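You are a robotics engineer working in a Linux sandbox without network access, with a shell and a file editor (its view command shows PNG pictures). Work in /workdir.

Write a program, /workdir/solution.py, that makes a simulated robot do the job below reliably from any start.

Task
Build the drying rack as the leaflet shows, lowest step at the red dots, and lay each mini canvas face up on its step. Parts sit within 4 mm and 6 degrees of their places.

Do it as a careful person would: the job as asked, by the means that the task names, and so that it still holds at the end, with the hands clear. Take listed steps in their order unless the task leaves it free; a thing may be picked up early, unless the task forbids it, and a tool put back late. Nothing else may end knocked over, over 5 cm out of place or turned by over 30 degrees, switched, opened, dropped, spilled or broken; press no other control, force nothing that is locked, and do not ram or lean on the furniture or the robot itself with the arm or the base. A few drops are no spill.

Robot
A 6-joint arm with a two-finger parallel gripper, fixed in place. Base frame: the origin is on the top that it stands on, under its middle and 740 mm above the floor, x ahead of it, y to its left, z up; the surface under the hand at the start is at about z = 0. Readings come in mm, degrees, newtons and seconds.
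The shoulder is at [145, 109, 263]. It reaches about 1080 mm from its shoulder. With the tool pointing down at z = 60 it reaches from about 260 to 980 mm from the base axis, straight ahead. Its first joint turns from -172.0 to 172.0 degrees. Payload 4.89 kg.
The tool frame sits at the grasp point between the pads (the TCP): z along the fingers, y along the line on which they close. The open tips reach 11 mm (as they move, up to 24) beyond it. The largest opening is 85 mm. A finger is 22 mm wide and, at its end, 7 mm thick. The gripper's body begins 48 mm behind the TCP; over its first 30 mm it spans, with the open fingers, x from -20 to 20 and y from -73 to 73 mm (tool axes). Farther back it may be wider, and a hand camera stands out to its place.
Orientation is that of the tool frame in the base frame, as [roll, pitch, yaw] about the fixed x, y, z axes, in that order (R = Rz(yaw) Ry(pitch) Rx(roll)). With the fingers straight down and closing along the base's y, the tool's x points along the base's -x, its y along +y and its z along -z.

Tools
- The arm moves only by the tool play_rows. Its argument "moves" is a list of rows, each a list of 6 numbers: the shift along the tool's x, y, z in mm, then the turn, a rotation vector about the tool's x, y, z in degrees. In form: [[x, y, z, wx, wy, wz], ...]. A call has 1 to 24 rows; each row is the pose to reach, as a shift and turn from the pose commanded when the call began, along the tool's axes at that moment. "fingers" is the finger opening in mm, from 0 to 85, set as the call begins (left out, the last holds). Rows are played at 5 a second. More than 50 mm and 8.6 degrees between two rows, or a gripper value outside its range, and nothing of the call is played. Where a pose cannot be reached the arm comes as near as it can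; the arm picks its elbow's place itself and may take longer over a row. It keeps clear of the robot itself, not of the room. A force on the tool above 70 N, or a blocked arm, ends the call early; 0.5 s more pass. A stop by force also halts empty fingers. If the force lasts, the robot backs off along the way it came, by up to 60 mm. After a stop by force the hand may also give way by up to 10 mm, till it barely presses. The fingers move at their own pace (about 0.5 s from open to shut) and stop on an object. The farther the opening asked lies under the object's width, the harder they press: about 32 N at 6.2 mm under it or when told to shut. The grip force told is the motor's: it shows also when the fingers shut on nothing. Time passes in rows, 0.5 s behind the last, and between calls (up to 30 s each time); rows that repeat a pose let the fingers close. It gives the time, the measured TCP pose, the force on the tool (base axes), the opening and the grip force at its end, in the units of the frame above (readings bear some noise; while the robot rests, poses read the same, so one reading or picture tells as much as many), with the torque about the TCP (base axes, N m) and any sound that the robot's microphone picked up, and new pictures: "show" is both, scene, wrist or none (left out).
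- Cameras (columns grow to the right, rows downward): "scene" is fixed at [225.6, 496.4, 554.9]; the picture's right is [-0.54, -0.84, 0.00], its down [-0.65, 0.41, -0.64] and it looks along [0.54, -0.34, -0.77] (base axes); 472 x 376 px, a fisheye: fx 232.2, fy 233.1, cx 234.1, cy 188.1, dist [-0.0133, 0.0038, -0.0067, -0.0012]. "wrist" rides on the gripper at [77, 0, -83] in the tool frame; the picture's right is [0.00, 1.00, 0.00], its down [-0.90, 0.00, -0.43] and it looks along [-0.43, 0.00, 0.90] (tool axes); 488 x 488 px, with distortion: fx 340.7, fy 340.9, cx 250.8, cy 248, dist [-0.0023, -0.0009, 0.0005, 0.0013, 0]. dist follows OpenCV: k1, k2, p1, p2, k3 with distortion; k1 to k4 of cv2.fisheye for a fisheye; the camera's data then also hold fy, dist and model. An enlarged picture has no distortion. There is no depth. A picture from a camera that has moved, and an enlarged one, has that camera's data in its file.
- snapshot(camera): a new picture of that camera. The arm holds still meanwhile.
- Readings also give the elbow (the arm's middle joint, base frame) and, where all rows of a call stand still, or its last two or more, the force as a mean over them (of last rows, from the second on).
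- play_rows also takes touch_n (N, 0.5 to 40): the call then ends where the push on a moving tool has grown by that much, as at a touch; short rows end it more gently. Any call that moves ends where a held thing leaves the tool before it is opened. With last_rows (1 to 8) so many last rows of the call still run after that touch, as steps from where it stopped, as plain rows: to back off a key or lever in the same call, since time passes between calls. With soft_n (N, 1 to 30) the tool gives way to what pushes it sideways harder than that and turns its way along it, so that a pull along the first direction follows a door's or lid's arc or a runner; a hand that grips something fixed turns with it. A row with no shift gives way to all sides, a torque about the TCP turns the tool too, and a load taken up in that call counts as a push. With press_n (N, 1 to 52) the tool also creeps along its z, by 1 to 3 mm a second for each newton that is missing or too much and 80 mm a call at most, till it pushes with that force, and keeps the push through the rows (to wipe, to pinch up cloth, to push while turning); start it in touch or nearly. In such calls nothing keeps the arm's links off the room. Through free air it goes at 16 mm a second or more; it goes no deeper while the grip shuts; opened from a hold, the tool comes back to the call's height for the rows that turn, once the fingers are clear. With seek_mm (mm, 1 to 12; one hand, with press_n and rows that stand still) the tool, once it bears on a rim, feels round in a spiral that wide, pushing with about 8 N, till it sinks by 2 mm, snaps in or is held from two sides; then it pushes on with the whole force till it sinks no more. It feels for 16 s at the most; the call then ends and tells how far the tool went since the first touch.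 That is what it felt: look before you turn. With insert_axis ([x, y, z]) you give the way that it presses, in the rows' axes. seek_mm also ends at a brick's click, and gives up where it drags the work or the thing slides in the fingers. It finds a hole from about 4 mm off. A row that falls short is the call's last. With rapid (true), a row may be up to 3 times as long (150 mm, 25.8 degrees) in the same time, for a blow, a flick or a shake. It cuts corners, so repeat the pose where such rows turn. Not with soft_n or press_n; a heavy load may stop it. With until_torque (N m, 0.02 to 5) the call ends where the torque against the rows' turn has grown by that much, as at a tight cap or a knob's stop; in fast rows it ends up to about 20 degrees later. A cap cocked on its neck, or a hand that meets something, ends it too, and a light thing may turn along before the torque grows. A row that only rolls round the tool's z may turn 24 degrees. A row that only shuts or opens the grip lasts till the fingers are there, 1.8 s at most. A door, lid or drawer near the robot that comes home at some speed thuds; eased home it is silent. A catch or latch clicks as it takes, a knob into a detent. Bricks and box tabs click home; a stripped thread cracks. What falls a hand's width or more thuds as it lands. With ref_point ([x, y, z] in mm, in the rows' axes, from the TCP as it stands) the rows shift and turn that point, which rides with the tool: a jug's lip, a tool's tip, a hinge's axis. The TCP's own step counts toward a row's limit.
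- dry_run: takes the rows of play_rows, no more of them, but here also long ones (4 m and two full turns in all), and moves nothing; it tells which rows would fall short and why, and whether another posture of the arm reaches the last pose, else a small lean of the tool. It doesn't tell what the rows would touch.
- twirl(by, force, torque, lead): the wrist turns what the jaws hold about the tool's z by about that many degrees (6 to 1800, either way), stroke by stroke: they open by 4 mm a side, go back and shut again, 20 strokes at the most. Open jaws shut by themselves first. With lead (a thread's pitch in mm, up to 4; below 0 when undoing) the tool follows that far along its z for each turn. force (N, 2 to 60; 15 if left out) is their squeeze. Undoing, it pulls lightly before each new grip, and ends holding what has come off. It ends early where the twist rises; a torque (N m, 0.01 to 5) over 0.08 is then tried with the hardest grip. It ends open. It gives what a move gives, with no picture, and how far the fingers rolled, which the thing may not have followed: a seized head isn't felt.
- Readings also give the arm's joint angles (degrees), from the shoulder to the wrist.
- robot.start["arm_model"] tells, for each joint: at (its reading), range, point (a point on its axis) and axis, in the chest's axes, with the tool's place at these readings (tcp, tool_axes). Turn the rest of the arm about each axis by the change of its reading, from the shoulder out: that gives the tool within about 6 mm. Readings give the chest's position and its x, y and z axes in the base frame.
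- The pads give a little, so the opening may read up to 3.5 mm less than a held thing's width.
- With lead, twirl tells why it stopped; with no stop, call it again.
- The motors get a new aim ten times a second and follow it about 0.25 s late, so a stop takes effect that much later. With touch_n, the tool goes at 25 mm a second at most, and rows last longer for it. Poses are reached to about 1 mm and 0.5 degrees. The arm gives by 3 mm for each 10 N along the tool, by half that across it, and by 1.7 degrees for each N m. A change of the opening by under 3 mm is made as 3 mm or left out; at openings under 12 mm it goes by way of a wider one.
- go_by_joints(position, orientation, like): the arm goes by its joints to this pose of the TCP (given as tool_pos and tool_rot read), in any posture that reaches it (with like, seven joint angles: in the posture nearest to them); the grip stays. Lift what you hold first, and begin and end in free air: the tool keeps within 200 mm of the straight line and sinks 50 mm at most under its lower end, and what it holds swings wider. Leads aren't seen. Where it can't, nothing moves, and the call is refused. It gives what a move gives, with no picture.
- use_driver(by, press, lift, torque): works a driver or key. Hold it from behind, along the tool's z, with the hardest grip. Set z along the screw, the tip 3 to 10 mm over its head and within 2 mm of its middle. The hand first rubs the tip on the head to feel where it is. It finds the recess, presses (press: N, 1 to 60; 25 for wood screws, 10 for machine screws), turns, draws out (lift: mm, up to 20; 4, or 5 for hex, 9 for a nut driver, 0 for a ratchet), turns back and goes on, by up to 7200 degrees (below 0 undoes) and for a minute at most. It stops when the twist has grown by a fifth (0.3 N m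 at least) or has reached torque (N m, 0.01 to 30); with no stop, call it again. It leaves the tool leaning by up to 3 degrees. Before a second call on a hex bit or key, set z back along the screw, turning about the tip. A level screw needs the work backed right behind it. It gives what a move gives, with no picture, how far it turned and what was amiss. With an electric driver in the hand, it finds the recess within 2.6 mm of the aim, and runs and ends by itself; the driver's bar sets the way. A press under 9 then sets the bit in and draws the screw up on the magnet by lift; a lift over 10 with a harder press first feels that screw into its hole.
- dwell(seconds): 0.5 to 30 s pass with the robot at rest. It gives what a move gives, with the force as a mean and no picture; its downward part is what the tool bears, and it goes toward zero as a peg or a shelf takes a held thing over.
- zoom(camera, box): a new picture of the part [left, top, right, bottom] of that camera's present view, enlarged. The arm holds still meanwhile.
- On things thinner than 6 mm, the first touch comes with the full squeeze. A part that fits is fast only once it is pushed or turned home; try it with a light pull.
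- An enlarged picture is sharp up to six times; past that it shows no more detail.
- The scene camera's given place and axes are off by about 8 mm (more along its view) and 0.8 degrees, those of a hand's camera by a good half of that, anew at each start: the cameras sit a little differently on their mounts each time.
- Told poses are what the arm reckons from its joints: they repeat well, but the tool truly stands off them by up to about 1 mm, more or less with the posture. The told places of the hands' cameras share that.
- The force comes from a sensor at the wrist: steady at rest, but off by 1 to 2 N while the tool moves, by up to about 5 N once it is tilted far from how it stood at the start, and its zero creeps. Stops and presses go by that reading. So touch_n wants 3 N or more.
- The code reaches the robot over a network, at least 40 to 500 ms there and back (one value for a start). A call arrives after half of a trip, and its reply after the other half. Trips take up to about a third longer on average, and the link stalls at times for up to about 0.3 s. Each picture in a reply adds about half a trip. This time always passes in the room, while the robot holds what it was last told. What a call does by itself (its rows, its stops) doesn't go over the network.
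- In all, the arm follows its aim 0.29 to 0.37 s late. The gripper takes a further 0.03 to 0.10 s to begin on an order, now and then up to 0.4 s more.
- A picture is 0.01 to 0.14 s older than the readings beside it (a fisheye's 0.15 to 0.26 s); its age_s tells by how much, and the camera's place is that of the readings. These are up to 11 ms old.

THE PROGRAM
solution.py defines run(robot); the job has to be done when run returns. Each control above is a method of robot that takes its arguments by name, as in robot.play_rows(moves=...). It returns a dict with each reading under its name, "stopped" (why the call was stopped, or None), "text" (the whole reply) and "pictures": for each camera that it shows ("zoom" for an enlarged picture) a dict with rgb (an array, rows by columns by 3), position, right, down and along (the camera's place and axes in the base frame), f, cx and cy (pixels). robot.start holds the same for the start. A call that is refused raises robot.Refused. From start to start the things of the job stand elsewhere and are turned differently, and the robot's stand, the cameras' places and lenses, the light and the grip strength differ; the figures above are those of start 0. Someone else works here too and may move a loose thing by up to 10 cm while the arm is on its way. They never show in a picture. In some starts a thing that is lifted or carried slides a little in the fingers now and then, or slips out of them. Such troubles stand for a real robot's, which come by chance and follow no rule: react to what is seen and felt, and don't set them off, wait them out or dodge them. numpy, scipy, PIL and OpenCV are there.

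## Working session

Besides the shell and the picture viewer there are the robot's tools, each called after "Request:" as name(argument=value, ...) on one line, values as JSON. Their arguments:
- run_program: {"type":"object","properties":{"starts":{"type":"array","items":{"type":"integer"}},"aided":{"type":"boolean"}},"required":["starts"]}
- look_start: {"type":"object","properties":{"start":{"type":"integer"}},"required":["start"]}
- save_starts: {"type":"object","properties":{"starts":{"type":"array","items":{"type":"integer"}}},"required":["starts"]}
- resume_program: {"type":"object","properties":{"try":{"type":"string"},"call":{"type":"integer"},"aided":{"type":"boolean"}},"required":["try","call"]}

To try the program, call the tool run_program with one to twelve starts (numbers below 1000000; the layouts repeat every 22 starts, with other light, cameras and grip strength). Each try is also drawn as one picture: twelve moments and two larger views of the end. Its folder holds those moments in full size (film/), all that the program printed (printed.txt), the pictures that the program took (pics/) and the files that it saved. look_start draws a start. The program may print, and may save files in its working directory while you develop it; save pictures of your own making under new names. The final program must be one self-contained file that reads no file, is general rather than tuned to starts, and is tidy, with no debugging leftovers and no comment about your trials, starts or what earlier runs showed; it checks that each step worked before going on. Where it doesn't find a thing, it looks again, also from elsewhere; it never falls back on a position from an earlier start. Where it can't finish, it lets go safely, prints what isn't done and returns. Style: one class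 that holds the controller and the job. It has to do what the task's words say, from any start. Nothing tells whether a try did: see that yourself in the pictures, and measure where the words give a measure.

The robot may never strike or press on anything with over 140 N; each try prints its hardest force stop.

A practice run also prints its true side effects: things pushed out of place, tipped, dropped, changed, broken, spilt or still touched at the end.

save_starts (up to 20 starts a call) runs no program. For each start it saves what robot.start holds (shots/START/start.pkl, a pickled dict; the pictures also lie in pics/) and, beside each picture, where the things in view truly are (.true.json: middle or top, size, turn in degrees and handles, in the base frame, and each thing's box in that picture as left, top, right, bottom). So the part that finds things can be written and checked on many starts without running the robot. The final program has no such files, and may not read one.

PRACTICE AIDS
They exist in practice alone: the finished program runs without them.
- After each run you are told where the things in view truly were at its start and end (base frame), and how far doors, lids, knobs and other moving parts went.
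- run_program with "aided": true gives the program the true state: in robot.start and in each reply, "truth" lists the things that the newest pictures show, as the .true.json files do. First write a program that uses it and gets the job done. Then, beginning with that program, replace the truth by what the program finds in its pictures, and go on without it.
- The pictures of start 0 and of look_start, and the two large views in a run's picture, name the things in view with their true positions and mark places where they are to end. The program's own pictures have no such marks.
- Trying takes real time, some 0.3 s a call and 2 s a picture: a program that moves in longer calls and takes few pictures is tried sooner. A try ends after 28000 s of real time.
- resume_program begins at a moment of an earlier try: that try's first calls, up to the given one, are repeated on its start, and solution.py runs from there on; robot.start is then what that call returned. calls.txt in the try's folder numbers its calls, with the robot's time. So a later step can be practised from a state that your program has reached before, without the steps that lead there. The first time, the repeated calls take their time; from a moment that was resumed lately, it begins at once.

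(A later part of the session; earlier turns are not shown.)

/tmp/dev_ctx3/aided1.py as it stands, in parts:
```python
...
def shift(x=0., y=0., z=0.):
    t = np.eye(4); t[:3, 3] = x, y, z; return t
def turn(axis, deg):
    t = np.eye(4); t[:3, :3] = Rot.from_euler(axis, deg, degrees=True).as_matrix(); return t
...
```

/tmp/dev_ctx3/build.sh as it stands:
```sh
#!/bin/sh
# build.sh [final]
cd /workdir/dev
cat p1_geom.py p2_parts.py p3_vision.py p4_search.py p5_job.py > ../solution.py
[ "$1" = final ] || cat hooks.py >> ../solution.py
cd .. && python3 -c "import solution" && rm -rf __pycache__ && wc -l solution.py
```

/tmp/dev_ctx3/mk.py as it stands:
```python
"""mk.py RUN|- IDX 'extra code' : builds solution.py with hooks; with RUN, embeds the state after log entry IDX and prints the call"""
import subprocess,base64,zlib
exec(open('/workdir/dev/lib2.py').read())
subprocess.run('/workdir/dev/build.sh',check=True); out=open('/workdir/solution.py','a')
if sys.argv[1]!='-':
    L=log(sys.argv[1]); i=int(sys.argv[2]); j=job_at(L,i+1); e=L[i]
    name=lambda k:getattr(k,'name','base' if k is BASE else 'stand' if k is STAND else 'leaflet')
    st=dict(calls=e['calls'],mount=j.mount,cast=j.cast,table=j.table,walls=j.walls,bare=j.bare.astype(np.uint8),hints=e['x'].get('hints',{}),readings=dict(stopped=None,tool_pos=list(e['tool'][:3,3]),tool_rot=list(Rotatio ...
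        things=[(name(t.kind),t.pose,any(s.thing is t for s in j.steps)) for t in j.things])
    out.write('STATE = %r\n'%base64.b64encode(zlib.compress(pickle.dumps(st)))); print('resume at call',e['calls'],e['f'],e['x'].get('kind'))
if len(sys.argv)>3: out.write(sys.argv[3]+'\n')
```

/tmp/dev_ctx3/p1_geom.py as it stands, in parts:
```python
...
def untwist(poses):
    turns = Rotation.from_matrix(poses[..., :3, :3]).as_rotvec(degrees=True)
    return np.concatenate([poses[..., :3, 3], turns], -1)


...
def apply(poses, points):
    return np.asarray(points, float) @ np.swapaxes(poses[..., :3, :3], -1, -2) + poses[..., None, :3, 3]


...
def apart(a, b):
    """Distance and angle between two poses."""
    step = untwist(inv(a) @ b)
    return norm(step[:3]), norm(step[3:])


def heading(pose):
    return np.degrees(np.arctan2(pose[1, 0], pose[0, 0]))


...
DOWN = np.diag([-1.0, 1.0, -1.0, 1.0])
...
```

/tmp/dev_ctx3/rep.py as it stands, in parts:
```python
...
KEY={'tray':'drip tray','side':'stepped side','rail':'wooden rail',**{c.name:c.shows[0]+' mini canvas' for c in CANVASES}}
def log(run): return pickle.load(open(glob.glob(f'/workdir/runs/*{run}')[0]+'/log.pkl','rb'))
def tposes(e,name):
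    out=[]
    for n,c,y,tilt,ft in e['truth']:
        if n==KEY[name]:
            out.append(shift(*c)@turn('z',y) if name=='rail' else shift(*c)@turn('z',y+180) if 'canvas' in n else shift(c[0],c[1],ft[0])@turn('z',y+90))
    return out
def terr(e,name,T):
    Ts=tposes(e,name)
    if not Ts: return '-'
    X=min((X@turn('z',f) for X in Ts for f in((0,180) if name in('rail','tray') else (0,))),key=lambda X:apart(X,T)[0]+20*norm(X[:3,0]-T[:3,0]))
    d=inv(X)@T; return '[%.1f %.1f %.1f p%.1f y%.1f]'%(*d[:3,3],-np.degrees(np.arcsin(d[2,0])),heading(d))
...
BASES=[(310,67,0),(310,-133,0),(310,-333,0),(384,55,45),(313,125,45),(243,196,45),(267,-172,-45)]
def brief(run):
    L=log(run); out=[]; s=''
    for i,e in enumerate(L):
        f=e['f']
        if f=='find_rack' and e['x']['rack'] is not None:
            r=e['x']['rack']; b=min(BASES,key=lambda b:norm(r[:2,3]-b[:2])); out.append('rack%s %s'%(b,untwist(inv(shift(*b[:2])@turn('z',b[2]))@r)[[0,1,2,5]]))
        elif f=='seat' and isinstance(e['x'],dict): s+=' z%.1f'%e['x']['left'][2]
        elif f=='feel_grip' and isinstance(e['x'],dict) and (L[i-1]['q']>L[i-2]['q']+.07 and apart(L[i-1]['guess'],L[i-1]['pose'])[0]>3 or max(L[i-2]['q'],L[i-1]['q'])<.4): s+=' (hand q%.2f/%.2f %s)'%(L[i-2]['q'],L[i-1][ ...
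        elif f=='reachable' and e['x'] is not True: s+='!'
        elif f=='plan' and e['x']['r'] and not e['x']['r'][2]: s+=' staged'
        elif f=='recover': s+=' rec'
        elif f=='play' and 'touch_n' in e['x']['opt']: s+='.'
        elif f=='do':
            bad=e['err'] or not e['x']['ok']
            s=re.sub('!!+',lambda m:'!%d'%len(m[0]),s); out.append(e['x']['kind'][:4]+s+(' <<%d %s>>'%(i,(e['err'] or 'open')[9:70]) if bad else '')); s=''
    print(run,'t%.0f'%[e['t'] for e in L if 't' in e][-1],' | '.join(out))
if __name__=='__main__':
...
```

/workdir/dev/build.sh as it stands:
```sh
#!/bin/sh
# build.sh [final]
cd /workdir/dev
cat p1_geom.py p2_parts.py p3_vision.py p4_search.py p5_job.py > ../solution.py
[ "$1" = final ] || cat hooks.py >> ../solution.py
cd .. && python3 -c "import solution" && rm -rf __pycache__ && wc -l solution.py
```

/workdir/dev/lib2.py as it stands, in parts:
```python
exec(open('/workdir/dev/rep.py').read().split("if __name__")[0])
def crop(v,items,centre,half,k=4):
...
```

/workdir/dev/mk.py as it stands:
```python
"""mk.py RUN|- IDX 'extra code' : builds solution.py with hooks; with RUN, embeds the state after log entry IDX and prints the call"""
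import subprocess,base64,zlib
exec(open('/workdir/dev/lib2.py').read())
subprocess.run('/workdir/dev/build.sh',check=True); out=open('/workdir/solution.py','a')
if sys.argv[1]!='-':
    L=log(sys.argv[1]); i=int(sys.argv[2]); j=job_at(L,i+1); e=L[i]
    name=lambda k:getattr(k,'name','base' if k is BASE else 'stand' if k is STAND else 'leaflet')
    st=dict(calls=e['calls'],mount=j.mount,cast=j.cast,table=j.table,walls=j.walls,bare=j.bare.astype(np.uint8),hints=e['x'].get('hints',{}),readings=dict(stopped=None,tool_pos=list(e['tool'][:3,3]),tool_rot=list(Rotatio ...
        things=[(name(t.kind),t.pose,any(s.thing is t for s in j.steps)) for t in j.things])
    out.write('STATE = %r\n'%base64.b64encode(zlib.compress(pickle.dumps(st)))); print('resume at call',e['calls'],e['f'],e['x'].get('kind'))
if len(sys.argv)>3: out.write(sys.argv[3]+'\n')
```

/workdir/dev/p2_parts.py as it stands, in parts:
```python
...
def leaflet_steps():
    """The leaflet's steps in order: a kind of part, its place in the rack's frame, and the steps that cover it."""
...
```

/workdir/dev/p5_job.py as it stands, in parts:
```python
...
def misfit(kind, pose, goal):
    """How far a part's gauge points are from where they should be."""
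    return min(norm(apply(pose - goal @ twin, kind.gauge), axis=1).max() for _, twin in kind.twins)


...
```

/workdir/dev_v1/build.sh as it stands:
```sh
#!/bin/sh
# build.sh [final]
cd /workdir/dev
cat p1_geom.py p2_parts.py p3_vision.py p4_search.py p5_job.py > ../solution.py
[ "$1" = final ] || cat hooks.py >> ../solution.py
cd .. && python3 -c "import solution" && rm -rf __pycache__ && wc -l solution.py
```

```bash
cd /workdir && cat > /tmp/t5.py <<'E'
exec(open('/workdir/dev/lib2.py').read())
for d in sorted(glob.glob('/workdir/runs/033*')+glob.glob('/workdir/runs/026*')+glob.glob('/workdir/runs/031*')):
    L=log(d.split('/')[-1]); rack=[e['x']['rack'] for e in L if e['f'] in('find_rack','slide_base')][-1]
    b=min(BASES,key=lambda b:norm(rack[:2,3]-b[:2])); rx=untwist(inv(shift(*b[:2])@turn('z',b[2]))@rack)[0]
    for i,e in enumerate(L):
        if e['f']=='plan' and e['x']['kind']=='side' and e['x']['r']:
            s=''; n=0; sgn=np.sign(e['x']['r'][0][0,0])
            ex=lambda e,p: terr(e,'side',p).strip('[]').split()
            s+=' plan '+ex(e,e['x']['pose'])[0]
            for x in L[i+1:]:
                if x['f']=='look': last=x
                if x['f']=='fit' and x['spread'][0]==2.7: s+=' pre '+ex(last,x['pose'])[0]
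                if x['f']=='feel_grip' and n<2: n+=1; t=ex(x,x['tool']@x['x']['grip']); s+=' hand %s %s'%(t[0],t[3])
                if x['f']=='play' and 'touch_n' in x['x']['opt']: s+='.'
                if x['f']=='seat': s+=' z%.0f'%x['x']['left'][2]; break
                if x['f']=='do': break
            print(d[-7:],'%+d'%sgn,'rack %.1f'%rx,s)
E
python3 /tmp/t5.py
```

```text
start10 -1 rack 0.4  plan -0.0 pre -0.0. hand 0.9 p-0.3 hand 1.2 p-0.1. z10
start10 -1 rack 0.4  plan -0.0 pre 0.3. hand -0.3 p-0.0 hand -0.3 p0.1. z2
start12 -1 rack 0.1  plan 0.1 pre 0.0. hand 0.7 p-0.2 hand 0.3 p-0.4. z-1
start12 -1 rack 0.1  plan -0.0 pre -0.6. hand -0.6 p0.1 hand 0.2 p-0.1. z11
start17 -1 rack 42.3  plan -0.2 pre -0.5. hand -0.0 p0.0 hand 0.2 p0.2. z12
start17 -1 rack 42.3  plan 0.4 pre -0.1. hand -0.3 p0.0 hand 0.2 p0.0. z-1
_start7 -1 rack 0.0  plan 0.3 pre -0.0. hand 0.8 p-0.3 hand 0.4 p-0.2. z0
_start7 -1 rack 0.0  plan 0.6 pre 0.4. hand 1.0 p-0.3 hand 0.0 p0.0. z-0
start22 -1 rack 0.6  plan 0.1 pre 0.3. hand 0.8 p0.0 hand 0.3 p0.1. z-1
start22 -1 rack 0.6  plan 0.3 pre 0.6. hand 1.5 p-0.3 hand 0.8 p0.0. z-1
start23 -1 rack -0.1  plan -0.8 pre -2.3. hand -2.3 p0.2 hand -2.2 p0.2... z8
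start23 +1 rack -0.1  plan 4.9 pre 6.4. hand 7.3 p-4.6 hand 2.5 p0.1.. z12
start23 -1 rack -0.1  plan -0.6 pre -1.0. hand -0.6 p-0.3 hand -1.1 p0.1. z-1
start24 -1 rack 0.1  plan -0.1 pre -0.2. hand 0.3 p0.2 hand 0.0 p0.2. z11
start24 -1 rack 0.1  plan -0.4 pre -0.4. hand 0.7 p-0.1 hand 0.3 p-0.1. z0
start26 -1 rack 0.0  plan 0.4 pre 0.1. hand 0.3 p-0.5 hand 0.1 p-0.2. z12
start26 -1 rack 0.0  plan -0.0 pre -0.5. hand 0.6 p-0.3 hand 0.2 p-0.2. z-1
start27 -1 rack -0.2  plan -0.6 pre -1.0. hand -0.5 p-0.3 hand -0.1 p-0.2. z-0
start27 -1 rack -0.2  plan -0.0 pre -0.1. hand -1.0 p-0.1 hand -0.3 p0.2. z11
start31 -1 rack 0.1  plan -0.7 pre -0.9. hand 0.2 p-0.2 hand -3.3 p2.3. z10
start31 -1 rack 0.1  plan -0.4 pre -0.7. hand -0.4 p-0.1 hand -1.1 p0.2. z-1
start32 -1 rack 0.2  plan -0.4 pre -0.0. hand 0.7 p0.1 hand 0.3 p0.1. z-1
start32 -1 rack 0.2  plan -0.4 pre 0.2. hand 0.4 p0.0 hand 0.7 p0.0. z-1
start33 -1 rack 0.5  plan -0.1 pre -0.1. hand 0.9 p-0.2 hand -2.7 p2.7. z9
start33 -1 rack 0.5  plan 0.0 pre 0.2. hand 0.3 p-0.2 hand 0.5 p-0.0. z-1
start34 -1 rack -0.1  plan -0.0 pre -0.0. hand -0.1 p-0.2 hand 0.2 p0.0. z-0
start34 -1 rack -0.1  plan -0.2 pre -0.6. hand -0.6 p-0.0 hand -0.1 p0.1. z-1
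start39 -1 rack 41.5  plan -0.6 pre -0.8. hand -1.1 p0.5 hand -0.6 p0.2. z-0
start39 -1 rack 41.5  plan 0.1 pre -0.3. hand -0.7 p-0.0 hand -1.3 p0.1. z4
```

```bash
cd /workdir && python3 dev/mk.py 033_start34 533
```

```text
1664 solution.py
resume at call 314 do rail
```

Request:
resume_program(try="033_start34", call=314, aided=true)

```text
start 34: the program ran to its end; ended at 857 s after 109 calls; force stops 0; side effects: none; picture: runs/034_start34/film.png
truly, at the start (base frame, mm): drip tray middle [314.0, -171.0, 15.0], turned -88.0 degrees; stepped side middle [316.0, 272.0, 72.0], turned -93.0 degrees; stepped side middle [313.0, 227.0, 72.0], turned -93.0 degrees; wooden rail middle [248.0, 499.0, 14.0], turned -120.0 degrees; wooden rail middle [279.0, 481.0, 14.0], turned -120.0 degrees; wooden rail middle [310.0, 463.0, 14.0], turned -120.0 degrees; wooden rail middle [342.0, 446.0, 14.0], turned -120.0 degrees; wooden rail middle [373.0, 428.0, 14.0], turned -120.0 degrees; wooden rail middle [404.0, 410.0, 14.0], turned -120.0 degrees; green mini canvas middle [353.0, -368.0, 9.0], turned -93.0 degrees; magenta mini canvas middle [530.0, -374.0, 9.0], turned 42.0 degrees; violet mini canvas middle [205.0, -350.0, 9.0], turned -153.0 degrees; side stand middle [315.0, 250.0, 13.0], turned -93.0 degrees; oak base middle [310.0, 67.0, 18.0], turned -90.0 degrees; leaflet middle [551.0, -25.0, 133.0], turned -90.0 degrees; rail cradle middle [326.0, 454.0, 7.0], turned -30.0 degrees
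truly, at the end (base frame, mm): drip tray middle [311.0, 67.0, 44.0], turned -90.0 degrees; stepped side middle [310.0, 155.0, 77.0], turned -90.0 degrees; stepped side middle [310.0, -21.0, 77.0], turned -90.0 degrees; wooden rail middle [398.0, 67.0, 137.0], turned 90.0 degrees; wooden rail middle [366.0, 67.0, 137.0], turned 90.0 degrees; wooden rail middle [326.0, 67.0, 107.0], turned 90.0 degrees; wooden rail middle [294.0, 67.0, 107.0], turned 90.0 degrees; wooden rail middle [254.0, 67.0, 77.0], turned 90.0 degrees; wooden rail middle [222.0, 67.0, 77.0], turned 90.0 degrees; green mini canvas middle [238.0, 67.0, 91.0], turned -90.0 degrees; magenta mini canvas middle [311.0, 67.0, 121.0], turned -90.0 degrees; violet mini canvas middle [382.0, 67.0, 151.0], turned -90.0 degrees; leaflet middle [551.0, -25.0, 133.0], turned -90.0 degrees; oak base middle [310.0, 67.0, 18.0], turned -90.0 degrees; side stand middle [315.0, 250.0, 13.0], turned -93.0 degrees
Taking up the green canvas again: the green canvas is not where it was
The rack is built and the canvases lie on it.
```

```bash
cd /workdir && python3 - <<'E'
s=open('dev/rep.py').read()
s=s.replace("def brief(run):",'''def end_error(L):
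    T=[e['truth'] for e in L if e.get('truth')][-1]; b=[t for t in T if t[0]=='oak base']
    if not b: return '?'
    R=shift(*b[0][1][:2])@turn('z',b[0][2]+90); worst=(0,''); n=0
    for st in leaflet_steps():
        c=apply(R@st.place,[(0,0,{'side':64,'tray':15}.get(st.kind.name,0))])[0]
        d=[norm(c-t[1]) for t in T if t[0]==KEY[st.kind.name]]
        if d and (min(d)<25 or len(d)==sum(x.kind is st.kind for x in leaflet_steps())): n+=1; worst=max(worst,(round(min(d),1),st.kind.name))
    return 'END %d seen worst %.1f %s'%(n,*worst)
def brief(run):''')
s=s.replace("""    print(run,'t%.0f'%[e['t'] for e in L if 't' in e][-1],' | '.join(out))""","""    out=[o for o in out[1:] if not re.fullmatch(r'\\w{4}\\.\\. z-?[01]\\.\\d',o)]
    print(run,'t%.0f'%[e['t'] for e in L if 't' in e][-1],end_error(L),' | '.join(out))""")
open('dev/rep.py','w').write(s)
E
python3 dev/rep.py b 033 | cut -c1-70; python3 dev/mk.py - 0
```

```text
033_start22 t983 END 12 seen worst 1.1 violet canvas rail... z-0.1 | g
033_start23 t884 END 12 seen worst 1.1 magenta canvas side.... z7.7 <<
033_start24 t815 END 12 seen worst 1.5 violet canvas side.. z10.9
033_start26 t832 END 12 seen worst 1.1 magenta canvas side.. z12.2
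033_start27 t759 END 12 seen worst 1.1 magenta canvas side.. z11.0
033_start31 t802 END 12 seen worst 1.2 violet canvas side. (hand q0.44
033_start32 t1038 END 12 seen worst 1.4 tray side. (hand q0.00/0.00 [0
033_start33 t978 END 12 seen worst 1.2 rail side. (hand q0.33/0.46 [-2
033_start34 t808 END 12 seen worst 63.0 green canvas 
033_start39 t1016 END 12 seen worst 1.5 violet canvas tray.... z-0.3 |
1664 solution.py
```

Request:
run_program(starts=[25,28,29,30,35,36,37,38,40,41], aided=true)

```text
start 25: the program ran to its end; ended at 824 s after 408 calls; force stops 0; side effects: none; picture: runs/035_start25/film.png
truly, at the start (base frame, mm): drip tray middle [230.0, -359.0, 15.0], turned -98.0 degrees; stepped side middle [302.0, 84.0, 72.0], turned -86.0 degrees; stepped side middle [306.0, 39.0, 72.0], turned -86.0 degrees; wooden rail middle [181.0, 329.0, 14.0], turned -126.0 degrees; wooden rail middle [211.0, 308.0, 14.0], turned -126.0 degrees; wooden rail middle [240.0, 287.0, 14.0], turned -126.0 degrees; wooden rail middle [269.0, 266.0, 14.0], turned -126.0 degrees; wooden rail middle [298.0, 245.0, 14.0], turned -126.0 degrees; wooden rail middle [327.0, 224.0, 14.0], turned -126.0 degrees; green mini canvas middle [365.0, -560.0, 9.0], turned -94.0 degrees; magenta mini canvas middle [575.0, -435.0, 9.0], turned -56.0 degrees; violet mini canvas middle [131.0, -555.0, 9.0], turned -111.0 degrees; oak base middle [310.0, -133.0, 18.0], turned -90.0 degrees; leaflet middle [573.0, -95.0, 133.0], turned -87.0 degrees
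truly, at the end (base frame, mm): drip tray middle [309.0, -133.0, 44.0], turned -90.0 degrees; stepped side middle [310.0, -45.0, 77.0], turned -90.0 degrees; stepped side middle [310.0, -221.0, 77.0], turned -90.0 degrees; wooden rail middle [398.0, -133.0, 137.0], turned -90.0 degrees; wooden rail middle [365.0, -132.0, 137.0], turned 90.0 degrees; wooden rail middle [326.0, -133.0, 107.0], turned 90.0 degrees; wooden rail middle [293.0, -134.0, 107.0], turned -90.0 degrees; wooden rail middle [254.0, -134.0, 77.0], turned 90.0 degrees; wooden rail middle [222.0, -133.0, 77.0], turned 90.0 degrees; green mini canvas middle [238.0, -134.0, 91.0], turned -90.0 degrees; magenta mini canvas middle [310.0, -134.0, 121.0], turned -90.0 degrees; violet mini canvas middle [382.0, -133.0, 151.0], turned -90.0 degrees; oak base middle [310.0, -133.0, 18.0], turned -90.0 degrees; leaflet middle [573.0, -95.0, 133.0], turned -87.0 degrees; side stand middle [304.0, 61.0, 13.0], turned -86.0 degrees
The rack is built and the canvases lie on it.

start 28: the program ran to its end; ended at 803 s after 407 calls; force stops 0; side effects: none; picture: runs/035_start28/film.png
truly, at the start (base frame, mm): drip tray middle [268.0, -362.0, 15.0], turned -90.0 degrees; stepped side middle [307.0, 73.0, 72.0], turned -83.0 degrees; stepped side middle [312.0, 29.0, 72.0], turned -83.0 degrees; wooden rail middle [273.0, 291.0, 14.0], turned -97.0 degrees; wooden rail middle [309.0, 286.0, 14.0], turned -97.0 degrees; wooden rail middle [344.0, 281.0, 14.0], turned -97.0 degrees; wooden rail middle [380.0, 277.0, 14.0], turned -97.0 degrees; wooden rail middle [416.0, 272.0, 14.0], turned -97.0 degrees; wooden rail middle [451.0, 267.0, 14.0], turned -97.0 degrees; green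 mini canvas middle [289.0, -552.0, 9.0], turned -94.0 degrees; magenta mini canvas middle [448.0, -569.0, 9.0], turned 172.0 degrees; violet mini canvas middle [206.0, -592.0, 9.0], turned 82.0 degrees; rail cradle middle [362.0, 279.0, 7.0], turned -7.0 degrees; side stand middle [309.0, 51.0, 13.0], turned -83.0 degrees
truly, at the end (base frame, mm): drip tray middle [310.0, -133.0, 44.0], turned 90.0 degrees; stepped side middle [310.0, -45.0, 77.0], turned -90.0 degrees; stepped side middle [310.0, -221.0, 77.0], turned -90.0 degrees; wooden rail middle [398.0, -132.0, 137.0], turned 90.0 degrees; wooden rail middle [326.0, -133.0, 107.0], turned 90.0 degrees; wooden rail middle [254.0, -133.0, 77.0], turned 90.0 degrees; wooden rail middle [222.0, -133.0, 77.0], turned 90.0 degrees; wooden rail middle [294.0, -133.0, 107.0], turned 90.0 degrees; wooden rail middle [366.0, -133.0, 137.0], turned 90.0 degrees; green mini canvas middle [238.0, -134.0, 91.0], turned -90.0 degrees; magenta mini canvas middle [310.0, -133.0, 121.0], turned -90.0 degrees; violet mini canvas middle [382.0, -132.0, 151.0], turned -89.0 degrees; leaflet middle [564.0, -261.0, 133.0], turned -86.0 degrees; oak base middle [310.0, -133.0, 18.0], turned -90.0 degrees; side stand middle [309.0, 51.0, 13.0], turned -83.0 degrees
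The rack is built and the canvases lie on it.

start 29: the program ran to its end; ended at 824 s after 417 calls; force stops 0; side effects: none; picture: runs/035_start29/film.png
truly, at the start (base frame, mm): drip tray middle [267.0, -355.0, 15.0], turned -93.0 degrees; stepped side middle [344.0, 86.0, 72.0], turned -83.0 degrees; stepped side middle [350.0, 41.0, 72.0], turned -83.0 degrees; wooden rail middle [157.0, 307.0, 14.0], turned -114.0 degrees; wooden rail middle [190.0, 293.0, 14.0], turned -114.0 degrees; wooden rail middle [223.0, 278.0, 14.0], turned -114.0 degrees; wooden rail middle [256.0, 263.0, 14.0], turned -114.0 degrees; wooden rail middle [289.0, 249.0, 14.0], turned -114.0 degrees; wooden rail middle [322.0, 234.0, 14.0], turned -114.0 degrees; green mini canvas middle [314.0, -539.0, 9.0], turned -98.0 degrees; magenta mini canvas middle [420.0, -619.0, 9.0], turned 93.0 degrees; violet mini canvas middle [149.0, -541.0, 9.0], turned 101.0 degrees; leaflet middle [568.0, -259.0, 133.0], turned -90.0 degrees; side stand middle [347.0, 64.0, 13.0], turned -83.0 degrees; oak base middle [310.0, -133.0, 18.0], turned -90.0 degrees
truly, at the end (base frame, mm): drip tray middle [309.0, -133.0, 44.0], turned -90.0 degrees; stepped side middle [311.0, -45.0, 77.0], turned -90.0 degrees; stepped side middle [310.0, -221.0, 77.0], turned -90.0 degrees; wooden rail middle [398.0, -133.0, 137.0], turned 90.0 degrees; wooden rail middle [366.0, -133.0, 137.0], turned 90.0 degrees; wooden rail middle [326.0, -134.0, 107.0], turned 90.0 degrees; wooden rail middle [294.0, -132.0, 107.0], turned 90.0 degrees; wooden rail middle [254.0, -132.0, 77.0], turned 90.0 degrees; wooden rail middle [223.0, -132.0, 77.0], turned 90.0 degrees; green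 mini canvas middle [238.0, -135.0, 91.0], turned -90.0 degrees; magenta mini canvas middle [310.0, -134.0, 121.0], turned -90.0 degrees; violet mini canvas middle [383.0, -134.0, 151.0], turned -90.0 degrees; leaflet middle [568.0, -259.0, 133.0], turned -90.0 degrees; oak base middle [310.0, -133.0, 18.0], turned -90.0 degrees; side stand middle [347.0, 64.0, 13.0], turned -83.0 degrees
The rack is built and the canvases lie on it.

start 30: the program ran to its end; ended at 789 s after 406 calls; force stops 0; side effects: none; picture: runs/035_start30/film.png
truly, at the start (base frame, mm): drip tray middle [408.0, -123.0, 15.0], turned -47.0 degrees; stepped side middle [172.0, 278.0, 72.0], turned -47.0 degrees; stepped side middle [202.0, 245.0, 72.0], turned -47.0 degrees; wooden rail middle [-2.0, 366.0, 14.0], turned -51.0 degrees; wooden rail middle [26.0, 389.0, 14.0], turned -51.0 degrees; wooden rail middle [54.0, 412.0, 14.0], turned -51.0 degrees; wooden rail middle [81.0, 434.0, 14.0], turned -51.0 degrees; wooden rail middle [109.0, 457.0, 14.0], turned -51.0 degrees; wooden rail middle [137.0, 480.0, 14.0], turned -51.0 degrees; magenta mini canvas middle [708.0, 13.0, 9.0], turned 31.0 degrees; violet mini canvas middle [530.0, -317.0, 9.0], turned -159.0 degrees; leaflet middle [477.0, 332.0, 133.0], turned -42.0 degrees; side stand middle [187.0, 262.0, 13.0], turned -47.0 degrees; rail cradle middle [67.0, 423.0, 7.0], turned 39.0 degrees; oak base middle [313.0, 125.0, 18.0], turned -45.0 degrees
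truly, at the end (base frame, mm): drip tray middle [315.0, 126.0, 44.0], turned 136.0 degrees; stepped side middle [251.0, 188.0, 77.0], turned -45.0 degrees; stepped side middle [376.0, 63.0, 77.0], turned -45.0 degrees; wooden rail middle [375.0, 188.0, 137.0], turned 135.0 degrees; wooden rail middle [325.0, 137.0, 107.0], turned 135.0 degrees; wooden rail middle [274.0, 86.0, 77.0], turned 135.0 degrees; wooden rail middle [251.0, 64.0, 77.0], turned 135.0 degrees; wooden rail middle [302.0, 114.0, 107.0], turned 135.0 degrees; wooden rail middle [352.0, 166.0, 137.0], turned 135.0 degrees; green mini canvas middle [263.0, 75.0, 91.0], turned -45.0 degrees; magenta mini canvas middle [313.0, 125.0, 121.0], turned -45.0 degrees; violet mini canvas middle [364.0, 176.0, 151.0], turned -44.0 degrees; leaflet middle [477.0, 332.0, 133.0], turned -42.0 degrees; oak base middle [313.0, 125.0, 18.0], turned -45.0 degrees; side stand middle [187.0, 262.0, 13.0], turned -47.0 degrees
The rack is built and the canvases lie on it.

start 35: the program ran to its end; ended at 774 s after 399 calls; force stops 0; side effects: none; picture: runs/035_start35/film.png
truly, at the start (base frame, mm): drip tray middle [304.0, -149.0, 15.0], turned -85.0 degrees; stepped side middle [300.0, 284.0, 72.0], turned -91.0 degrees; stepped side middle [299.0, 239.0, 72.0], turned -91.0 degrees; wooden rail middle [209.0, 461.0, 14.0], turned -80.0 degrees; wooden rail middle [244.0, 467.0, 14.0], turned -80.0 degrees; wooden rail middle [280.0, 473.0, 14.0], turned -80.0 degrees; wooden rail middle [315.0, 479.0, 14.0], turned -80.0 degrees; wooden rail middle [351.0, 485.0, 14.0], turned -80.0 degrees; wooden rail middle [386.0, 491.0, 14.0], turned -80.0 degrees; green mini canvas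 middle [361.0, -368.0, 9.0], turned -91.0 degrees; magenta mini canvas middle [577.0, -321.0, 9.0], turned 158.0 degrees; violet mini canvas middle [203.0, -368.0, 9.0], turned 33.0 degrees; rail cradle middle [297.0, 476.0, 7.0], turned 10.0 degrees; side stand middle [299.0, 261.0, 13.0], turned -91.0 degrees; canvas peg middle [353.0, 860.0, 24.0], turned -90.0 degrees; canvas peg middle [398.0, 860.0, 24.0], turned -90.0 degrees
truly, at the end (base frame, mm): drip tray middle [311.0, 66.0, 44.0], turned -90.0 degrees; stepped side middle [310.0, 155.0, 77.0], turned -90.0 degrees; stepped side middle [310.0, -21.0, 77.0], turned -90.0 degrees; wooden rail middle [255.0, 68.0, 77.0], turned 90.0 degrees; wooden rail middle [222.0, 67.0, 77.0], turned -90.0 degrees; wooden rail middle [294.0, 67.0, 107.0], turned 90.0 degrees; wooden rail middle [326.0, 66.0, 107.0], turned 90.0 degrees; wooden rail middle [366.0, 67.0, 137.0], turned 90.0 degrees; wooden rail middle [398.0, 67.0, 137.0], turned 90.0 degrees; green mini canvas middle [238.0, 68.0, 91.0], turned -90.0 degrees; magenta mini canvas middle [311.0, 67.0, 121.0], turned -90.0 degrees; violet mini canvas middle [383.0, 67.0, 151.0], turned -90.0 degrees; leaflet middle [559.0, 61.0, 133.0], turned -91.0 degrees; oak base middle [310.0, 67.0, 18.0], turned -90.0 degrees; side stand middle [299.0, 261.0, 13.0], turned -91.0 degrees
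The rack is built and the canvases lie on it.

start 36: the program ran to its end; ended at 905 s after 428 calls; force stops 0; side effects: none; picture: runs/035_start36/film.png
truly, at the start (base frame, mm): drip tray middle [358.0, -157.0, 15.0], turned 100.0 degrees; stepped side middle [323.0, 281.0, 72.0], turned -103.0 degrees; stepped side middle [313.0, 237.0, 72.0], turned -103.0 degrees; wooden rail middle [185.0, 525.0, 14.0], turned -122.0 degrees; wooden rail middle [216.0, 506.0, 14.0], turned -122.0 degrees; wooden rail middle [246.0, 487.0, 14.0], turned -122.0 degrees; wooden rail middle [277.0, 468.0, 14.0], turned -122.0 degrees; wooden rail middle [307.0, 449.0, 14.0], turned -122.0 degrees; wooden rail middle [338.0, 430.0, 14.0], turned -122.0 degrees; green mini canvas middle [328.0, -414.0, 9.0], turned -101.0 degrees; magenta mini canvas middle [459.0, -357.0, 9.0], turned 110.0 degrees; violet mini canvas middle [98.0, -307.0, 9.0], turned -131.0 degrees; leaflet middle [584.0, 7.0, 133.0], turned -90.0 degrees; oak base middle [310.0, 67.0, 18.0], turned -90.0 degrees
truly, at the end (base frame, mm): drip tray middle [310.0, 66.0, 44.0], turned 90.0 degrees; stepped side middle [310.0, 155.0, 77.0], turned -90.0 degrees; stepped side middle [310.0, -21.0, 77.0], turned -90.0 degrees; wooden rail middle [398.0, 68.0, 137.0], turned 90.0 degrees; wooden rail middle [366.0, 67.0, 137.0], turned 90.0 degrees; wooden rail middle [326.0, 67.0, 107.0], turned 90.0 degrees; wooden rail middle [294.0, 67.0, 107.0], turned 90.0 degrees; wooden rail middle [255.0, 66.0, 77.0], turned 90.0 degrees; wooden rail middle [222.0, 66.0, 77.0], turned 90.0 degrees; green mini canvas middle [238.0, 67.0, 91.0], turned -90.0 degrees; magenta mini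 canvas middle [311.0, 65.0, 121.0], turned -90.0 degrees; violet mini canvas middle [383.0, 65.0, 151.0], turned -90.0 degrees; leaflet middle [584.0, 7.0, 133.0], turned -90.0 degrees; oak base middle [310.0, 67.0, 18.0], turned -90.0 degrees; side stand middle [318.0, 259.0, 13.0], turned -103.0 degrees
Taking up the tray again: the tray is not where it was
The rack is built and the canvases lie on it.

start 37: the program ran to its end; ended at 847 s after 405 calls; force stops 0; side effects: none; picture: runs/035_start37/film.png
truly, at the start (base frame, mm): drip tray middle [458.0, -53.0, 15.0], turned -38.0 degrees; stepped side middle [177.0, 302.0, 72.0], turned -52.0 degrees; stepped side middle [204.0, 267.0, 72.0], turned -52.0 degrees; wooden rail middle [-4.0, 403.0, 14.0], turned -64.0 degrees; wooden rail middle [29.0, 419.0, 14.0], turned -64.0 degrees; wooden rail middle [61.0, 434.0, 14.0], turned -64.0 degrees; wooden rail middle [94.0, 450.0, 14.0], turned -64.0 degrees; wooden rail middle [126.0, 466.0, 14.0], turned -64.0 degrees; wooden rail middle [158.0, 482.0, 14.0], turned -64.0 degrees; green mini canvas middle [628.0, -151.0, 9.0], turned -42.0 degrees; magenta mini canvas middle [698.0, 35.0, 9.0], turned -82.0 degrees; violet mini canvas middle [501.0, -327.0, 9.0], turned 173.0 degrees; leaflet middle [511.0, 299.0, 133.0], turned -42.0 degrees; oak base middle [313.0, 125.0, 18.0], turned -45.0 degrees
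truly, at the end (base frame, mm): drip tray middle [313.0, 125.0, 44.0], turned 136.0 degrees; stepped side middle [251.0, 187.0, 77.0], turned -45.0 degrees; stepped side middle [375.0, 63.0, 77.0], turned -45.0 degrees; wooden rail middle [375.0, 187.0, 137.0], turned 135.0 degrees; wooden rail middle [353.0, 165.0, 137.0], turned 135.0 degrees; wooden rail middle [324.0, 137.0, 107.0], turned -45.0 degrees; wooden rail middle [302.0, 114.0, 107.0], turned 135.0 degrees; wooden rail middle [274.0, 86.0, 77.0], turned -45.0 degrees; wooden rail middle [251.0, 64.0, 77.0], turned 135.0 degrees; green mini canvas middle [263.0, 74.0, 91.0], turned -45.0 degrees; magenta mini canvas middle [313.0, 125.0, 121.0], turned -45.0 degrees; violet mini canvas middle [364.0, 176.0, 151.0], turned -45.0 degrees; leaflet middle [511.0, 299.0, 133.0], turned -42.0 degrees; oak base middle [313.0, 125.0, 18.0], turned -45.0 degrees; side stand middle [191.0, 285.0, 13.0], turned -52.0 degrees
The rack is built and the canvases lie on it.

start 38: the program ran to its end; ended at 856 s after 411 calls; force stops 0; side effects: none; picture: runs/035_start38/film.png
truly, at the start (base frame, mm): drip tray middle [344.0, -148.0, 15.0], turned -91.0 degrees; stepped side middle [319.0, 293.0, 72.0], turned -91.0 degrees; stepped side middle [318.0, 248.0, 72.0], turned -91.0 degrees; wooden rail middle [241.0, 441.0, 14.0], turned -71.0 degrees; wooden rail middle [275.0, 452.0, 14.0], turned -71.0 degrees; wooden rail middle [309.0, 464.0, 14.0], turned -71.0 degrees; wooden rail middle [344.0, 475.0, 14.0], turned -71.0 degrees; wooden rail middle [378.0, 487.0, 14.0], turned -71.0 degrees; wooden rail middle [412.0, 498.0, 14.0], turned -71.0 degrees; green mini canvas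 middle [325.0, -368.0, 9.0], turned -90.0 degrees; magenta mini canvas middle [502.0, -397.0, 9.0], turned 70.0 degrees; violet mini canvas middle [144.0, -310.0, 9.0], turned -21.0 degrees; leaflet middle [575.0, -26.0, 133.0], turned -90.0 degrees; oak base middle [310.0, 67.0, 18.0], turned -90.0 degrees; side stand middle [318.0, 270.0, 13.0], turned -91.0 degrees
truly, at the end (base frame, mm): drip tray middle [309.0, 66.0, 44.0], turned -90.0 degrees; stepped side middle [310.0, 155.0, 77.0], turned -90.0 degrees; stepped side middle [310.0, -21.0, 77.0], turned -90.0 degrees; wooden rail middle [221.0, 68.0, 77.0], turned 90.0 degrees; wooden rail middle [254.0, 67.0, 77.0], turned 90.0 degrees; wooden rail middle [293.0, 66.0, 107.0], turned 90.0 degrees; wooden rail middle [326.0, 67.0, 107.0], turned 90.0 degrees; wooden rail middle [366.0, 67.0, 137.0], turned 90.0 degrees; wooden rail middle [398.0, 67.0, 137.0], turned 90.0 degrees; green mini canvas middle [238.0, 67.0, 91.0], turned -90.0 degrees; magenta mini canvas middle [310.0, 67.0, 121.0], turned -90.0 degrees; violet mini canvas middle [382.0, 66.0, 151.0], turned -89.0 degrees; leaflet middle [575.0, -26.0, 133.0], turned -90.0 degrees; oak base middle [310.0, 67.0, 18.0], turned -90.0 degrees; side stand middle [318.0, 270.0, 13.0], turned -91.0 degrees
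The rack is built and the canvases lie on it.

start 40: the program ran to its end; ended at 791 s after 409 calls; force stops 0; side effects: none; picture: runs/035_start40/film.png
truly, at the start (base frame, mm): drip tray middle [325.0, -549.0, 15.0], turned -94.0 degrees; stepped side middle [287.0, -124.0, 72.0], turned -93.0 degrees; stepped side middle [285.0, -168.0, 72.0], turned -93.0 degrees; wooden rail middle [370.0, 5.0, 14.0], turned -63.0 degrees; wooden rail middle [403.0, 21.0, 14.0], turned -63.0 degrees; wooden rail middle [435.0, 38.0, 14.0], turned -63.0 degrees; wooden rail middle [467.0, 54.0, 14.0], turned -63.0 degrees; wooden rail middle [499.0, 70.0, 14.0], turned -63.0 degrees; wooden rail middle [531.0, 86.0, 14.0], turned -63.0 degrees; green mini canvas middle [295.0, -783.0, 9.0], turned 84.0 degrees; magenta mini canvas middle [473.0, -730.0, 9.0], turned 159.0 degrees; violet mini canvas middle [92.0, -727.0, 9.0], turned 12.0 degrees; oak base middle [310.0, -333.0, 18.0], turned -90.0 degrees; leaflet middle [562.0, -380.0, 133.0], turned -88.0 degrees; side stand middle [286.0, -146.0, 13.0], turned -93.0 degrees
truly, at the end (base frame, mm): drip tray middle [313.0, -334.0, 44.0], turned -90.0 degrees; stepped side middle [310.0, -245.0, 77.0], turned -90.0 degrees; stepped side middle [310.0, -421.0, 77.0], turned -90.0 degrees; wooden rail middle [222.0, -334.0, 77.0], turned 90.0 degrees; wooden rail middle [254.0, -332.0, 77.0], turned 90.0 degrees; wooden rail middle [294.0, -333.0, 107.0], turned 90.0 degrees; wooden rail middle [326.0, -333.0, 107.0], turned 90.0 degrees; wooden rail middle [366.0, -332.0, 137.0], turned 90.0 degrees; wooden rail middle [397.0, -333.0, 137.0], turned 90.0 degrees; green mini canvas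 middle [238.0, -333.0, 91.0], turned -90.0 degrees; magenta mini canvas middle [310.0, -332.0, 121.0], turned -90.0 degrees; violet mini canvas middle [382.0, -333.0, 151.0], turned -90.0 degrees; oak base middle [310.0, -333.0, 18.0], turned -90.0 degrees; leaflet middle [562.0, -380.0, 133.0], turned -88.0 degrees; side stand middle [286.0, -146.0, 13.0], turned -93.0 degrees
The rack is built and the canvases lie on it.

start 41: the program ran to its end; ended at 969 s after 416 calls; force stops 0; side effects: none; picture: runs/035_start41/film.png
truly, at the start (base frame, mm): drip tray middle [393.0, 31.0, 15.0], turned -37.0 degrees; stepped side middle [61.0, 310.0, 72.0], turned -60.0 degrees; stepped side middle [84.0, 271.0, 72.0], turned -60.0 degrees; wooden rail middle [-11.0, 468.0, 14.0], turned -53.0 degrees; wooden rail middle [17.0, 489.0, 14.0], turned -53.0 degrees; wooden rail middle [46.0, 511.0, 14.0], turned -53.0 degrees; wooden rail middle [75.0, 533.0, 14.0], turned -53.0 degrees; wooden rail middle [103.0, 555.0, 14.0], turned -53.0 degrees; wooden rail middle [132.0, 577.0, 14.0], turned -53.0 degrees; green mini canvas middle [563.0, -59.0, 9.0], turned -39.0 degrees; magenta mini canvas middle [661.0, 32.0, 9.0], turned 35.0 degrees; violet mini canvas middle [462.0, -248.0, 9.0], turned -90.0 degrees; leaflet middle [463.0, 357.0, 133.0], turned -43.0 degrees; oak base middle [243.0, 196.0, 18.0], turned -45.0 degrees; side stand middle [72.0, 290.0, 13.0], turned -60.0 degrees
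truly, at the end (base frame, mm): drip tray middle [243.0, 197.0, 44.0], turned 136.0 degrees; stepped side middle [181.0, 259.0, 77.0], turned -45.0 degrees; stepped side middle [305.0, 134.0, 77.0], turned -45.0 degrees; wooden rail middle [231.0, 185.0, 107.0], turned 135.0 degrees; wooden rail middle [180.0, 134.0, 77.0], turned 135.0 degrees; wooden rail middle [203.0, 157.0, 77.0], turned 135.0 degrees; wooden rail middle [254.0, 208.0, 107.0], turned 135.0 degrees; wooden rail middle [282.0, 236.0, 137.0], turned 135.0 degrees; wooden rail middle [305.0, 258.0, 137.0], turned 135.0 degrees; green mini canvas middle [193.0, 146.0, 91.0], turned -45.0 degrees; magenta mini canvas middle [243.0, 196.0, 121.0], turned -45.0 degrees; violet mini canvas middle [293.0, 247.0, 151.0], turned -45.0 degrees; leaflet middle [463.0, 357.0, 133.0], turned -43.0 degrees; oak base middle [243.0, 196.0, 18.0], turned -45.0 degrees; side stand middle [73.0, 290.0, 13.0], turned -60.0 degrees
The rack is built and the canvases lie on it.
```

```bash
cd /workdir; python3 dev/rep.py b 035 | cut -c1-700
```

```text
035_start25 t823 END 12 seen worst 1.4 rail 
035_start28 t803 END 12 seen worst 1.1 violet canvas side.. z10.1
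035_start29 t824 END 12 seen worst 2.0 green canvas tray.. z-2.2 | rail. (hand q0.31/0.31 [3.6 0.6 -1.0 p13.6 y0.2]).. z-2.5
035_start30 t789 END 12 seen worst 2.2 tray 
035_start35 t774 END 12 seen worst 1.4 tray mage. (hand q0.59/0.80 [-0.2 0.0 0.7 p-0.0 y-0.0]). z0.0
035_start36 t904 END 12 seen worst 2.3 violet canvas tray <<157 the tray is not where it was')>> | tray rec.. z-0.1 | side.. z10.3
035_start37 t847 END 12 seen worst 1.2 rail side. (hand q0.39/0.55 [-0.7 -0.5 1.4 p1.0 y0.2]). z-0.7 | mage. (hand q0.41/0.68 [-0.4 0.2 1.1 p0.5 y-0.4]). z-0.3
035_start38 t855 END 12 seen worst 1.4 tray rail.... z1.2
035_start40 t790 END 12 seen worst 3.2 tray side.. z12.0 | side.. z11.5
035_start41 t968 END 12 seen worst 1.3 green canvas rail... z-0.6 | mage. (hand q0.46/0.76 [-0.2 -0.0 1.2 p-0.2 y-0.4]). z0.3
```

```bash
cd /workdir && cat > /tmp/t6.py <<'E'
exec(open('/workdir/dev/lib2.py').read())
S={}
for d in sorted(glob.glob('/workdir/runs/033*')+glob.glob('/workdir/runs/035*')):
    L=log(d.split('/')[-1]); s=''
    for i,e in enumerate(L):
        if e['f']=='plan' and e['x']['kind']=='tray' and e['x']['r']:
            g=e['x']['r'][0]; s='lean %.0f spin %.0f'%(np.degrees(np.arccos(-g[2,2])),heading(g@inv(DOWN)))
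        if e['f']=='feel_grip' and e['x']['kind']=='tray': s+=' hand'+terr(e,'tray',e['tool']@e['x']['grip'])
        if e['f']=='seat' and e['x']['kind']=='tray': s+=' left%s'%e['x']['left']
        if e['f']=='review':
            base=[p for n,p,_ in e['x']['things'] if n=='base'][0]
            b=[t for t in e['truth'] if t[0]=='oak base'][0]; R=shift(*b[1][:2])@turn('z',b[2]+90)
            for n,p,pl in e['x']['things']:
                if pl:
                    st=min((x for x in leaflet_steps() if x.kind.name==n),key=lambda x:apart(base@x.place,p)[0])
                    m=misfit(st.kind,p,base@st.place); Ts=tposes(e,n)
                    tr=min(norm((T-R@st.place)[:2,3]) for T in Ts) if Ts else np.nan
                    S.setdefault(n[-4:],set()).add((d[-2:],round(m,1),round(tr,1)))
                    if n=='tray' and s: print(d[-2:],s,'review %.1f true %.1f'%(m,tr)); s=''
for k,v in S.items():
    v=[x for x in v if x[2]<20]
    print(k,'believed top',sorted(v,key=lambda x:-x[1])[:6],'true top',sorted(v,key=lambda x:-x[2])[:5])
E
python3 /tmp/t6.py | sed 's/np.float64//g'
```

```text
22 lean 10 spin 180 hand[-1.7 0.1 -0.7 p0.2 y0.3] hand[-1.7 0.2 -0.3 p-0.4 y0.0] left[ 0.1 -0.2 -1.5] review 1.1 true 1.0
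23 lean 10 spin 0 hand[-0.9 0.3 -0.2 p0.2 y-0.1] hand[-0.5 0.2 -0.9 p0.3 y-0.0] left[ 0.6 -0.4 -1.6] review 0.4 true 1.0
24 lean 10 spin 0 hand[-0.5 -0.3 0.5 p0.1 y-0.7] hand[-0.1 -0.2 1.4 p-0.4 y-0.4] left[-0.  -0.2  0.6] review 1.0 true 0.0
26 lean 10 spin 0 hand[-0.9 0.2 0.6 p0.0 y0.5] hand[-0.8 -0.4 1.3 p0.0 y0.5] left[ 0.1 -0.5  0.7] review 0.9 true 1.0
27 lean 0 spin 0 hand[-0.8 -0.5 0.5 p-0.2 y-0.5] hand[-0.9 -0.4 1.2 p-0.2 y-0.2] left[ 0.2 -0.2  0.1] review 0.8 true 1.0
31 lean 10 spin 0 hand[-0.6 -0.1 0.7 p0.0 y0.3] hand[-0.2 0.4 1.7 p-0.1 y-0.0] left[ 0.  -0.1  0.7] review 0.5 true 0.0
32 lean 10 spin 0 hand[-0.4 0.1 0.9 p-0.3 y0.1] hand[-1.4 -0.3 1.3 p-0.0 y-0.1] left[0.4 0.4 0.9] review 1.2 true 1.4
33 lean 10 spin 0 hand[-0.1 0.3 0.3 p-0.1 y-0.3] hand[0.7 -0.1 -1.1 p-0.3 y-0.2] left[-0.1  0.2 -1.6] review 0.9 true 0.0
34 lean 10 spin 0 hand[-0.2 -0.2 0.9 p-0.3 y-0.7] hand[-0.5 0.8 2.1 p0.1 y-0.1] left[0.7 0.1 1. ] review 0.6 true 1.0
39 lean 10 spin 0 hand[-1.4 0.3 0.4 p-0.3 y-0.8] hand[-1.3 0.7 0.2 p-0.0 y-0.3] left[-0.3 -0.5 -0.3] review 0.7 true 1.4
25 lean 10 spin 0 hand[-0.9 -0.7 0.5 p0.1 y0.2] hand[0.8 -0.2 -0.3 p0.0 y0.0] left[-0.2 -0.1 -1.3] review 1.2 true 1.0
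28 lean 10 spin 0 hand[-0.5 -0.1 0.6 p0.1 y-0.3] hand[-0.4 -0.1 1.1 p0.1 y0.0] left[-0.2  0.2  1. ] review 1.5 true 0.0
29 lean 10 spin 0 hand[-0.7 0.8 0.1 p-0.0 y-0.4] hand[1.0 0.3 -0.9 p0.0 y-0.2] left[-0.1 -0.4 -2.2] review 1.2 true 1.0
30 lean 10 spin 0 hand[-0.8 -0.1 0.8 p0.2 y0.0] hand[-0.2 -0.1 2.9 p-0.4 y-0.4] left[0.6 0.1 0.5] review 1.5 true 2.2
35 lean 10 spin 180 hand[0.3 0.3 1.3 p-0.1 y0.1] hand[0.8 0.3 1.3 p0.1 y0.0] left[-0.1  0.   0.6] review 1.6 true 1.4
36 lean 10 spin 180 hand[-0.0 -0.6 -1.0 p-0.2 y-0.0] hand[0.4 0.3 0.8 p-0.4 y-0.1] left[-0.  -0.8 -0.1] review 1.1 true 1.0
37 lean 10 spin 0 hand[0.3 0.5 0.6 p0.1 y-0.3] hand[0.3 -0.4 -0.5 p-0.0 y-0.2] left[ 0.4  0.1 -1.3] review 0.9 true 0.0
38 lean 10 spin 0 hand[1.0 0.4 -1.5 p-0.2 y0.4] hand[0.4 -0.0 -0.9 p-0.1 y0.0] left[ 0.2 -0.7 -1.2] review 1.8 true 1.4
40 lean 0 spin 0 hand[-2.5 0.4 1.1 p-0.6 y-0.3] hand[-1.8 0.2 2.0 p0.1 y-0.2] left[ 0.3 -0.9  1.1] review 2.0 true 3.2
41 lean 10 spin 0 hand[-0.2 0.1 2.7 p-0.5 y-0.7] hand[-0.9 -0.1 3.2 p0.1 y-1.3] left[-0.2  0.7  1.1] review 2.1 true 1.0
tray believed top [('41', (2.1), (1.0)), ('40', (2.0), (3.2)), ('38', (1.8), (1.4)), ('35', (1.6), (1.4)), ('30', (1.5), (2.2)), ('28', (1.5), (0.0))] true top [('40', (2.0), (3.2)), ('30', (1.5), (2.2)), ('39', (0.7), (1.4)), ('35', (1.6), (1.4)), ('32', (1.2), (1.4))]
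side believed top [('29', (1.1), (0.0)), ('29', (1.1), (1.0)), ('41', (0.9), (0.8)), ('40', (0.8), (0.0)), ('26', (0.8), (1.0)), ('31', (0.8), (0.8))] true top [('27', (0.5), (1.4)), ('38', (0.5), (1.0)), ('26', (0.8), (1.0)), ('28', (0.6), (1.0)), ('40', (0.6), (1.0))]
rail believed top [('36', (1.9), (1.4)), ('36', (1.8), (1.4)), ('38', (1.7), (1.4)), ('28', (1.6), (1.0)), ('36', (1.6), (1.0)), ('36', (1.4), (1.0))] true top [('41', (1.2), (1.6)), ('30', (0.7), (1.5)), ('25', (0.9), (1.4)), ('27', (0.9), (1.4)), ('35', (1.2), (1.4))]
nvas believed top [('36', (2.1), (2.2)), ('29', (1.9), (1.4)), ('39', (1.9), (1.4)), ('29', (1.8), (1.4)), ('39', (1.8), (1.4)), ('22', (1.8), (1.0))] true top [('36', (1.7), (2.2)), ('36', (1.1), (2.2)), ('36', (2.1), (2.2)), ('29', (1.2), (2.0)), ('29', (1.1), (2.0))]
```

```bash
cd /workdir && cat > /tmp/t7.py <<'E'
exec(open('/workdir/dev/lib2.py').read())
S={}; C={}
for d in sorted(glob.glob('/workdir/runs/033*')+glob.glob('/workdir/runs/035*')):
    L=log(d.split('/')[-1]); seen=[]
    for i,e in enumerate(L):
        if e['f']=='look': last=e
        if e['f']=='fit' and tuple(e['spread'])==(4,4,0,0,0,1.5): B=e['pose']
        def err(e,n,p):
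            Ts=tposes(e,n); return min(((p-T)[:2,3] for T in Ts),key=norm) if Ts else None
        def add(tag,n,x):
            if x is not None and norm(x)<6: C.setdefault((n[-4:],tag),[]).append(x)
        if e['f']=='plan': add('plan',e['x']['kind'],err(e,e['x']['kind'],e['x']['pose'])); k=0
        if e['f']=='fit' and e['spread'][0]==2.7 and e['q']>.35: add('pre',e['kind'],err(last,e['kind'],e['pose']))
        if e['f']=='feel_grip': k+=1; add('hand%d'%min(k,3),e['x']['kind'],err(e,e['x']['kind'],e['tool']@e['x']['grip']))
        if e['f']=='review':
            base=[p for n,p,_ in e['x']['things'] if n=='base'][0]
            b=[t for t in e['truth'] if t[0]=='oak base'][0]; R=shift(*b[1][:2])@turn('z',b[2]+90)
            if abs(b[2]+135)>1: bb=min(BASES,key=lambda x:norm(R[:2,3]-x[:2])); R=shift(*bb[:2])@turn('z',bb[2])
            for n,p,pl in e['x']['things']:
                if pl and not any(np.array_equal(p,q) for q in seen):
                    seen.append(p)
                    st=min((x for x in leaflet_steps() if x.kind.name==n),key=lambda x:apart(base@x.place,p)[0]); Ts=tposes(e,n)
                    tr=min(((T-R@st.place)[:2,3] for T in Ts),key=norm)
                    if norm(tr)<10: S.setdefault(n[-4:],[]).append([(p-base@st.place)[:2,3]-tr,(p-B@st.place)[:2,3]-tr,tr])
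np.set_printoptions(precision=2)
for k,v in S.items():
    v=norm(np.array(v),axis=2); print(k,len(v),'rms global/local/true',np.sqrt((v**2).mean(0)),'max',v.max(0))
for k in sorted(C): v=norm(C[k],axis=1); print(k,len(v),'rms %.2f max %.1f'%(np.sqrt((v**2).mean()),v.max()))
E
python3 /tmp/t7.py
```

```text
tray 20 rms global/local/true [0.81 0.73 1.26] max [1.51 1.37 3.16]
side 40 rms global/local/true [0.53 0.47 0.6 ] max [1.05 0.92 1.45]
rail 244 rms global/local/true [0.6  0.54 0.76] max [1.44 1.17 1.65]
nvas 120 rms global/local/true [0.63 0.64 0.92] max [1.71 1.91 2.24]
('nvas', 'hand1') 62 rms 0.71 max 1.6
('nvas', 'hand2') 61 rms 0.76 max 2.2
('nvas', 'plan') 63 rms 0.72 max 1.9
('nvas', 'pre') 63 rms 0.78 max 1.9
('rail', 'hand1') 121 rms 0.67 max 1.9
('rail', 'hand2') 120 rms 0.75 max 3.7
('rail', 'hand3') 5 rms 0.92 max 1.5
('rail', 'plan') 120 rms 0.71 max 2.0
('rail', 'pre') 121 rms 0.67 max 1.5
('side', 'hand1') 40 rms 0.86 max 2.4
('side', 'hand2') 41 rms 1.15 max 3.3
('side', 'hand3') 3 rms 1.33 max 2.1
('side', 'plan') 41 rms 0.99 max 4.9
('side', 'pre') 40 rms 0.81 max 2.3
('tray', 'hand1') 20 rms 1.01 max 2.5
('tray', 'hand2') 20 rms 0.96 max 1.9
('tray', 'plan') 21 rms 1.06 max 2.0
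('tray', 'pre') 20 rms 1.11 max 1.6
```

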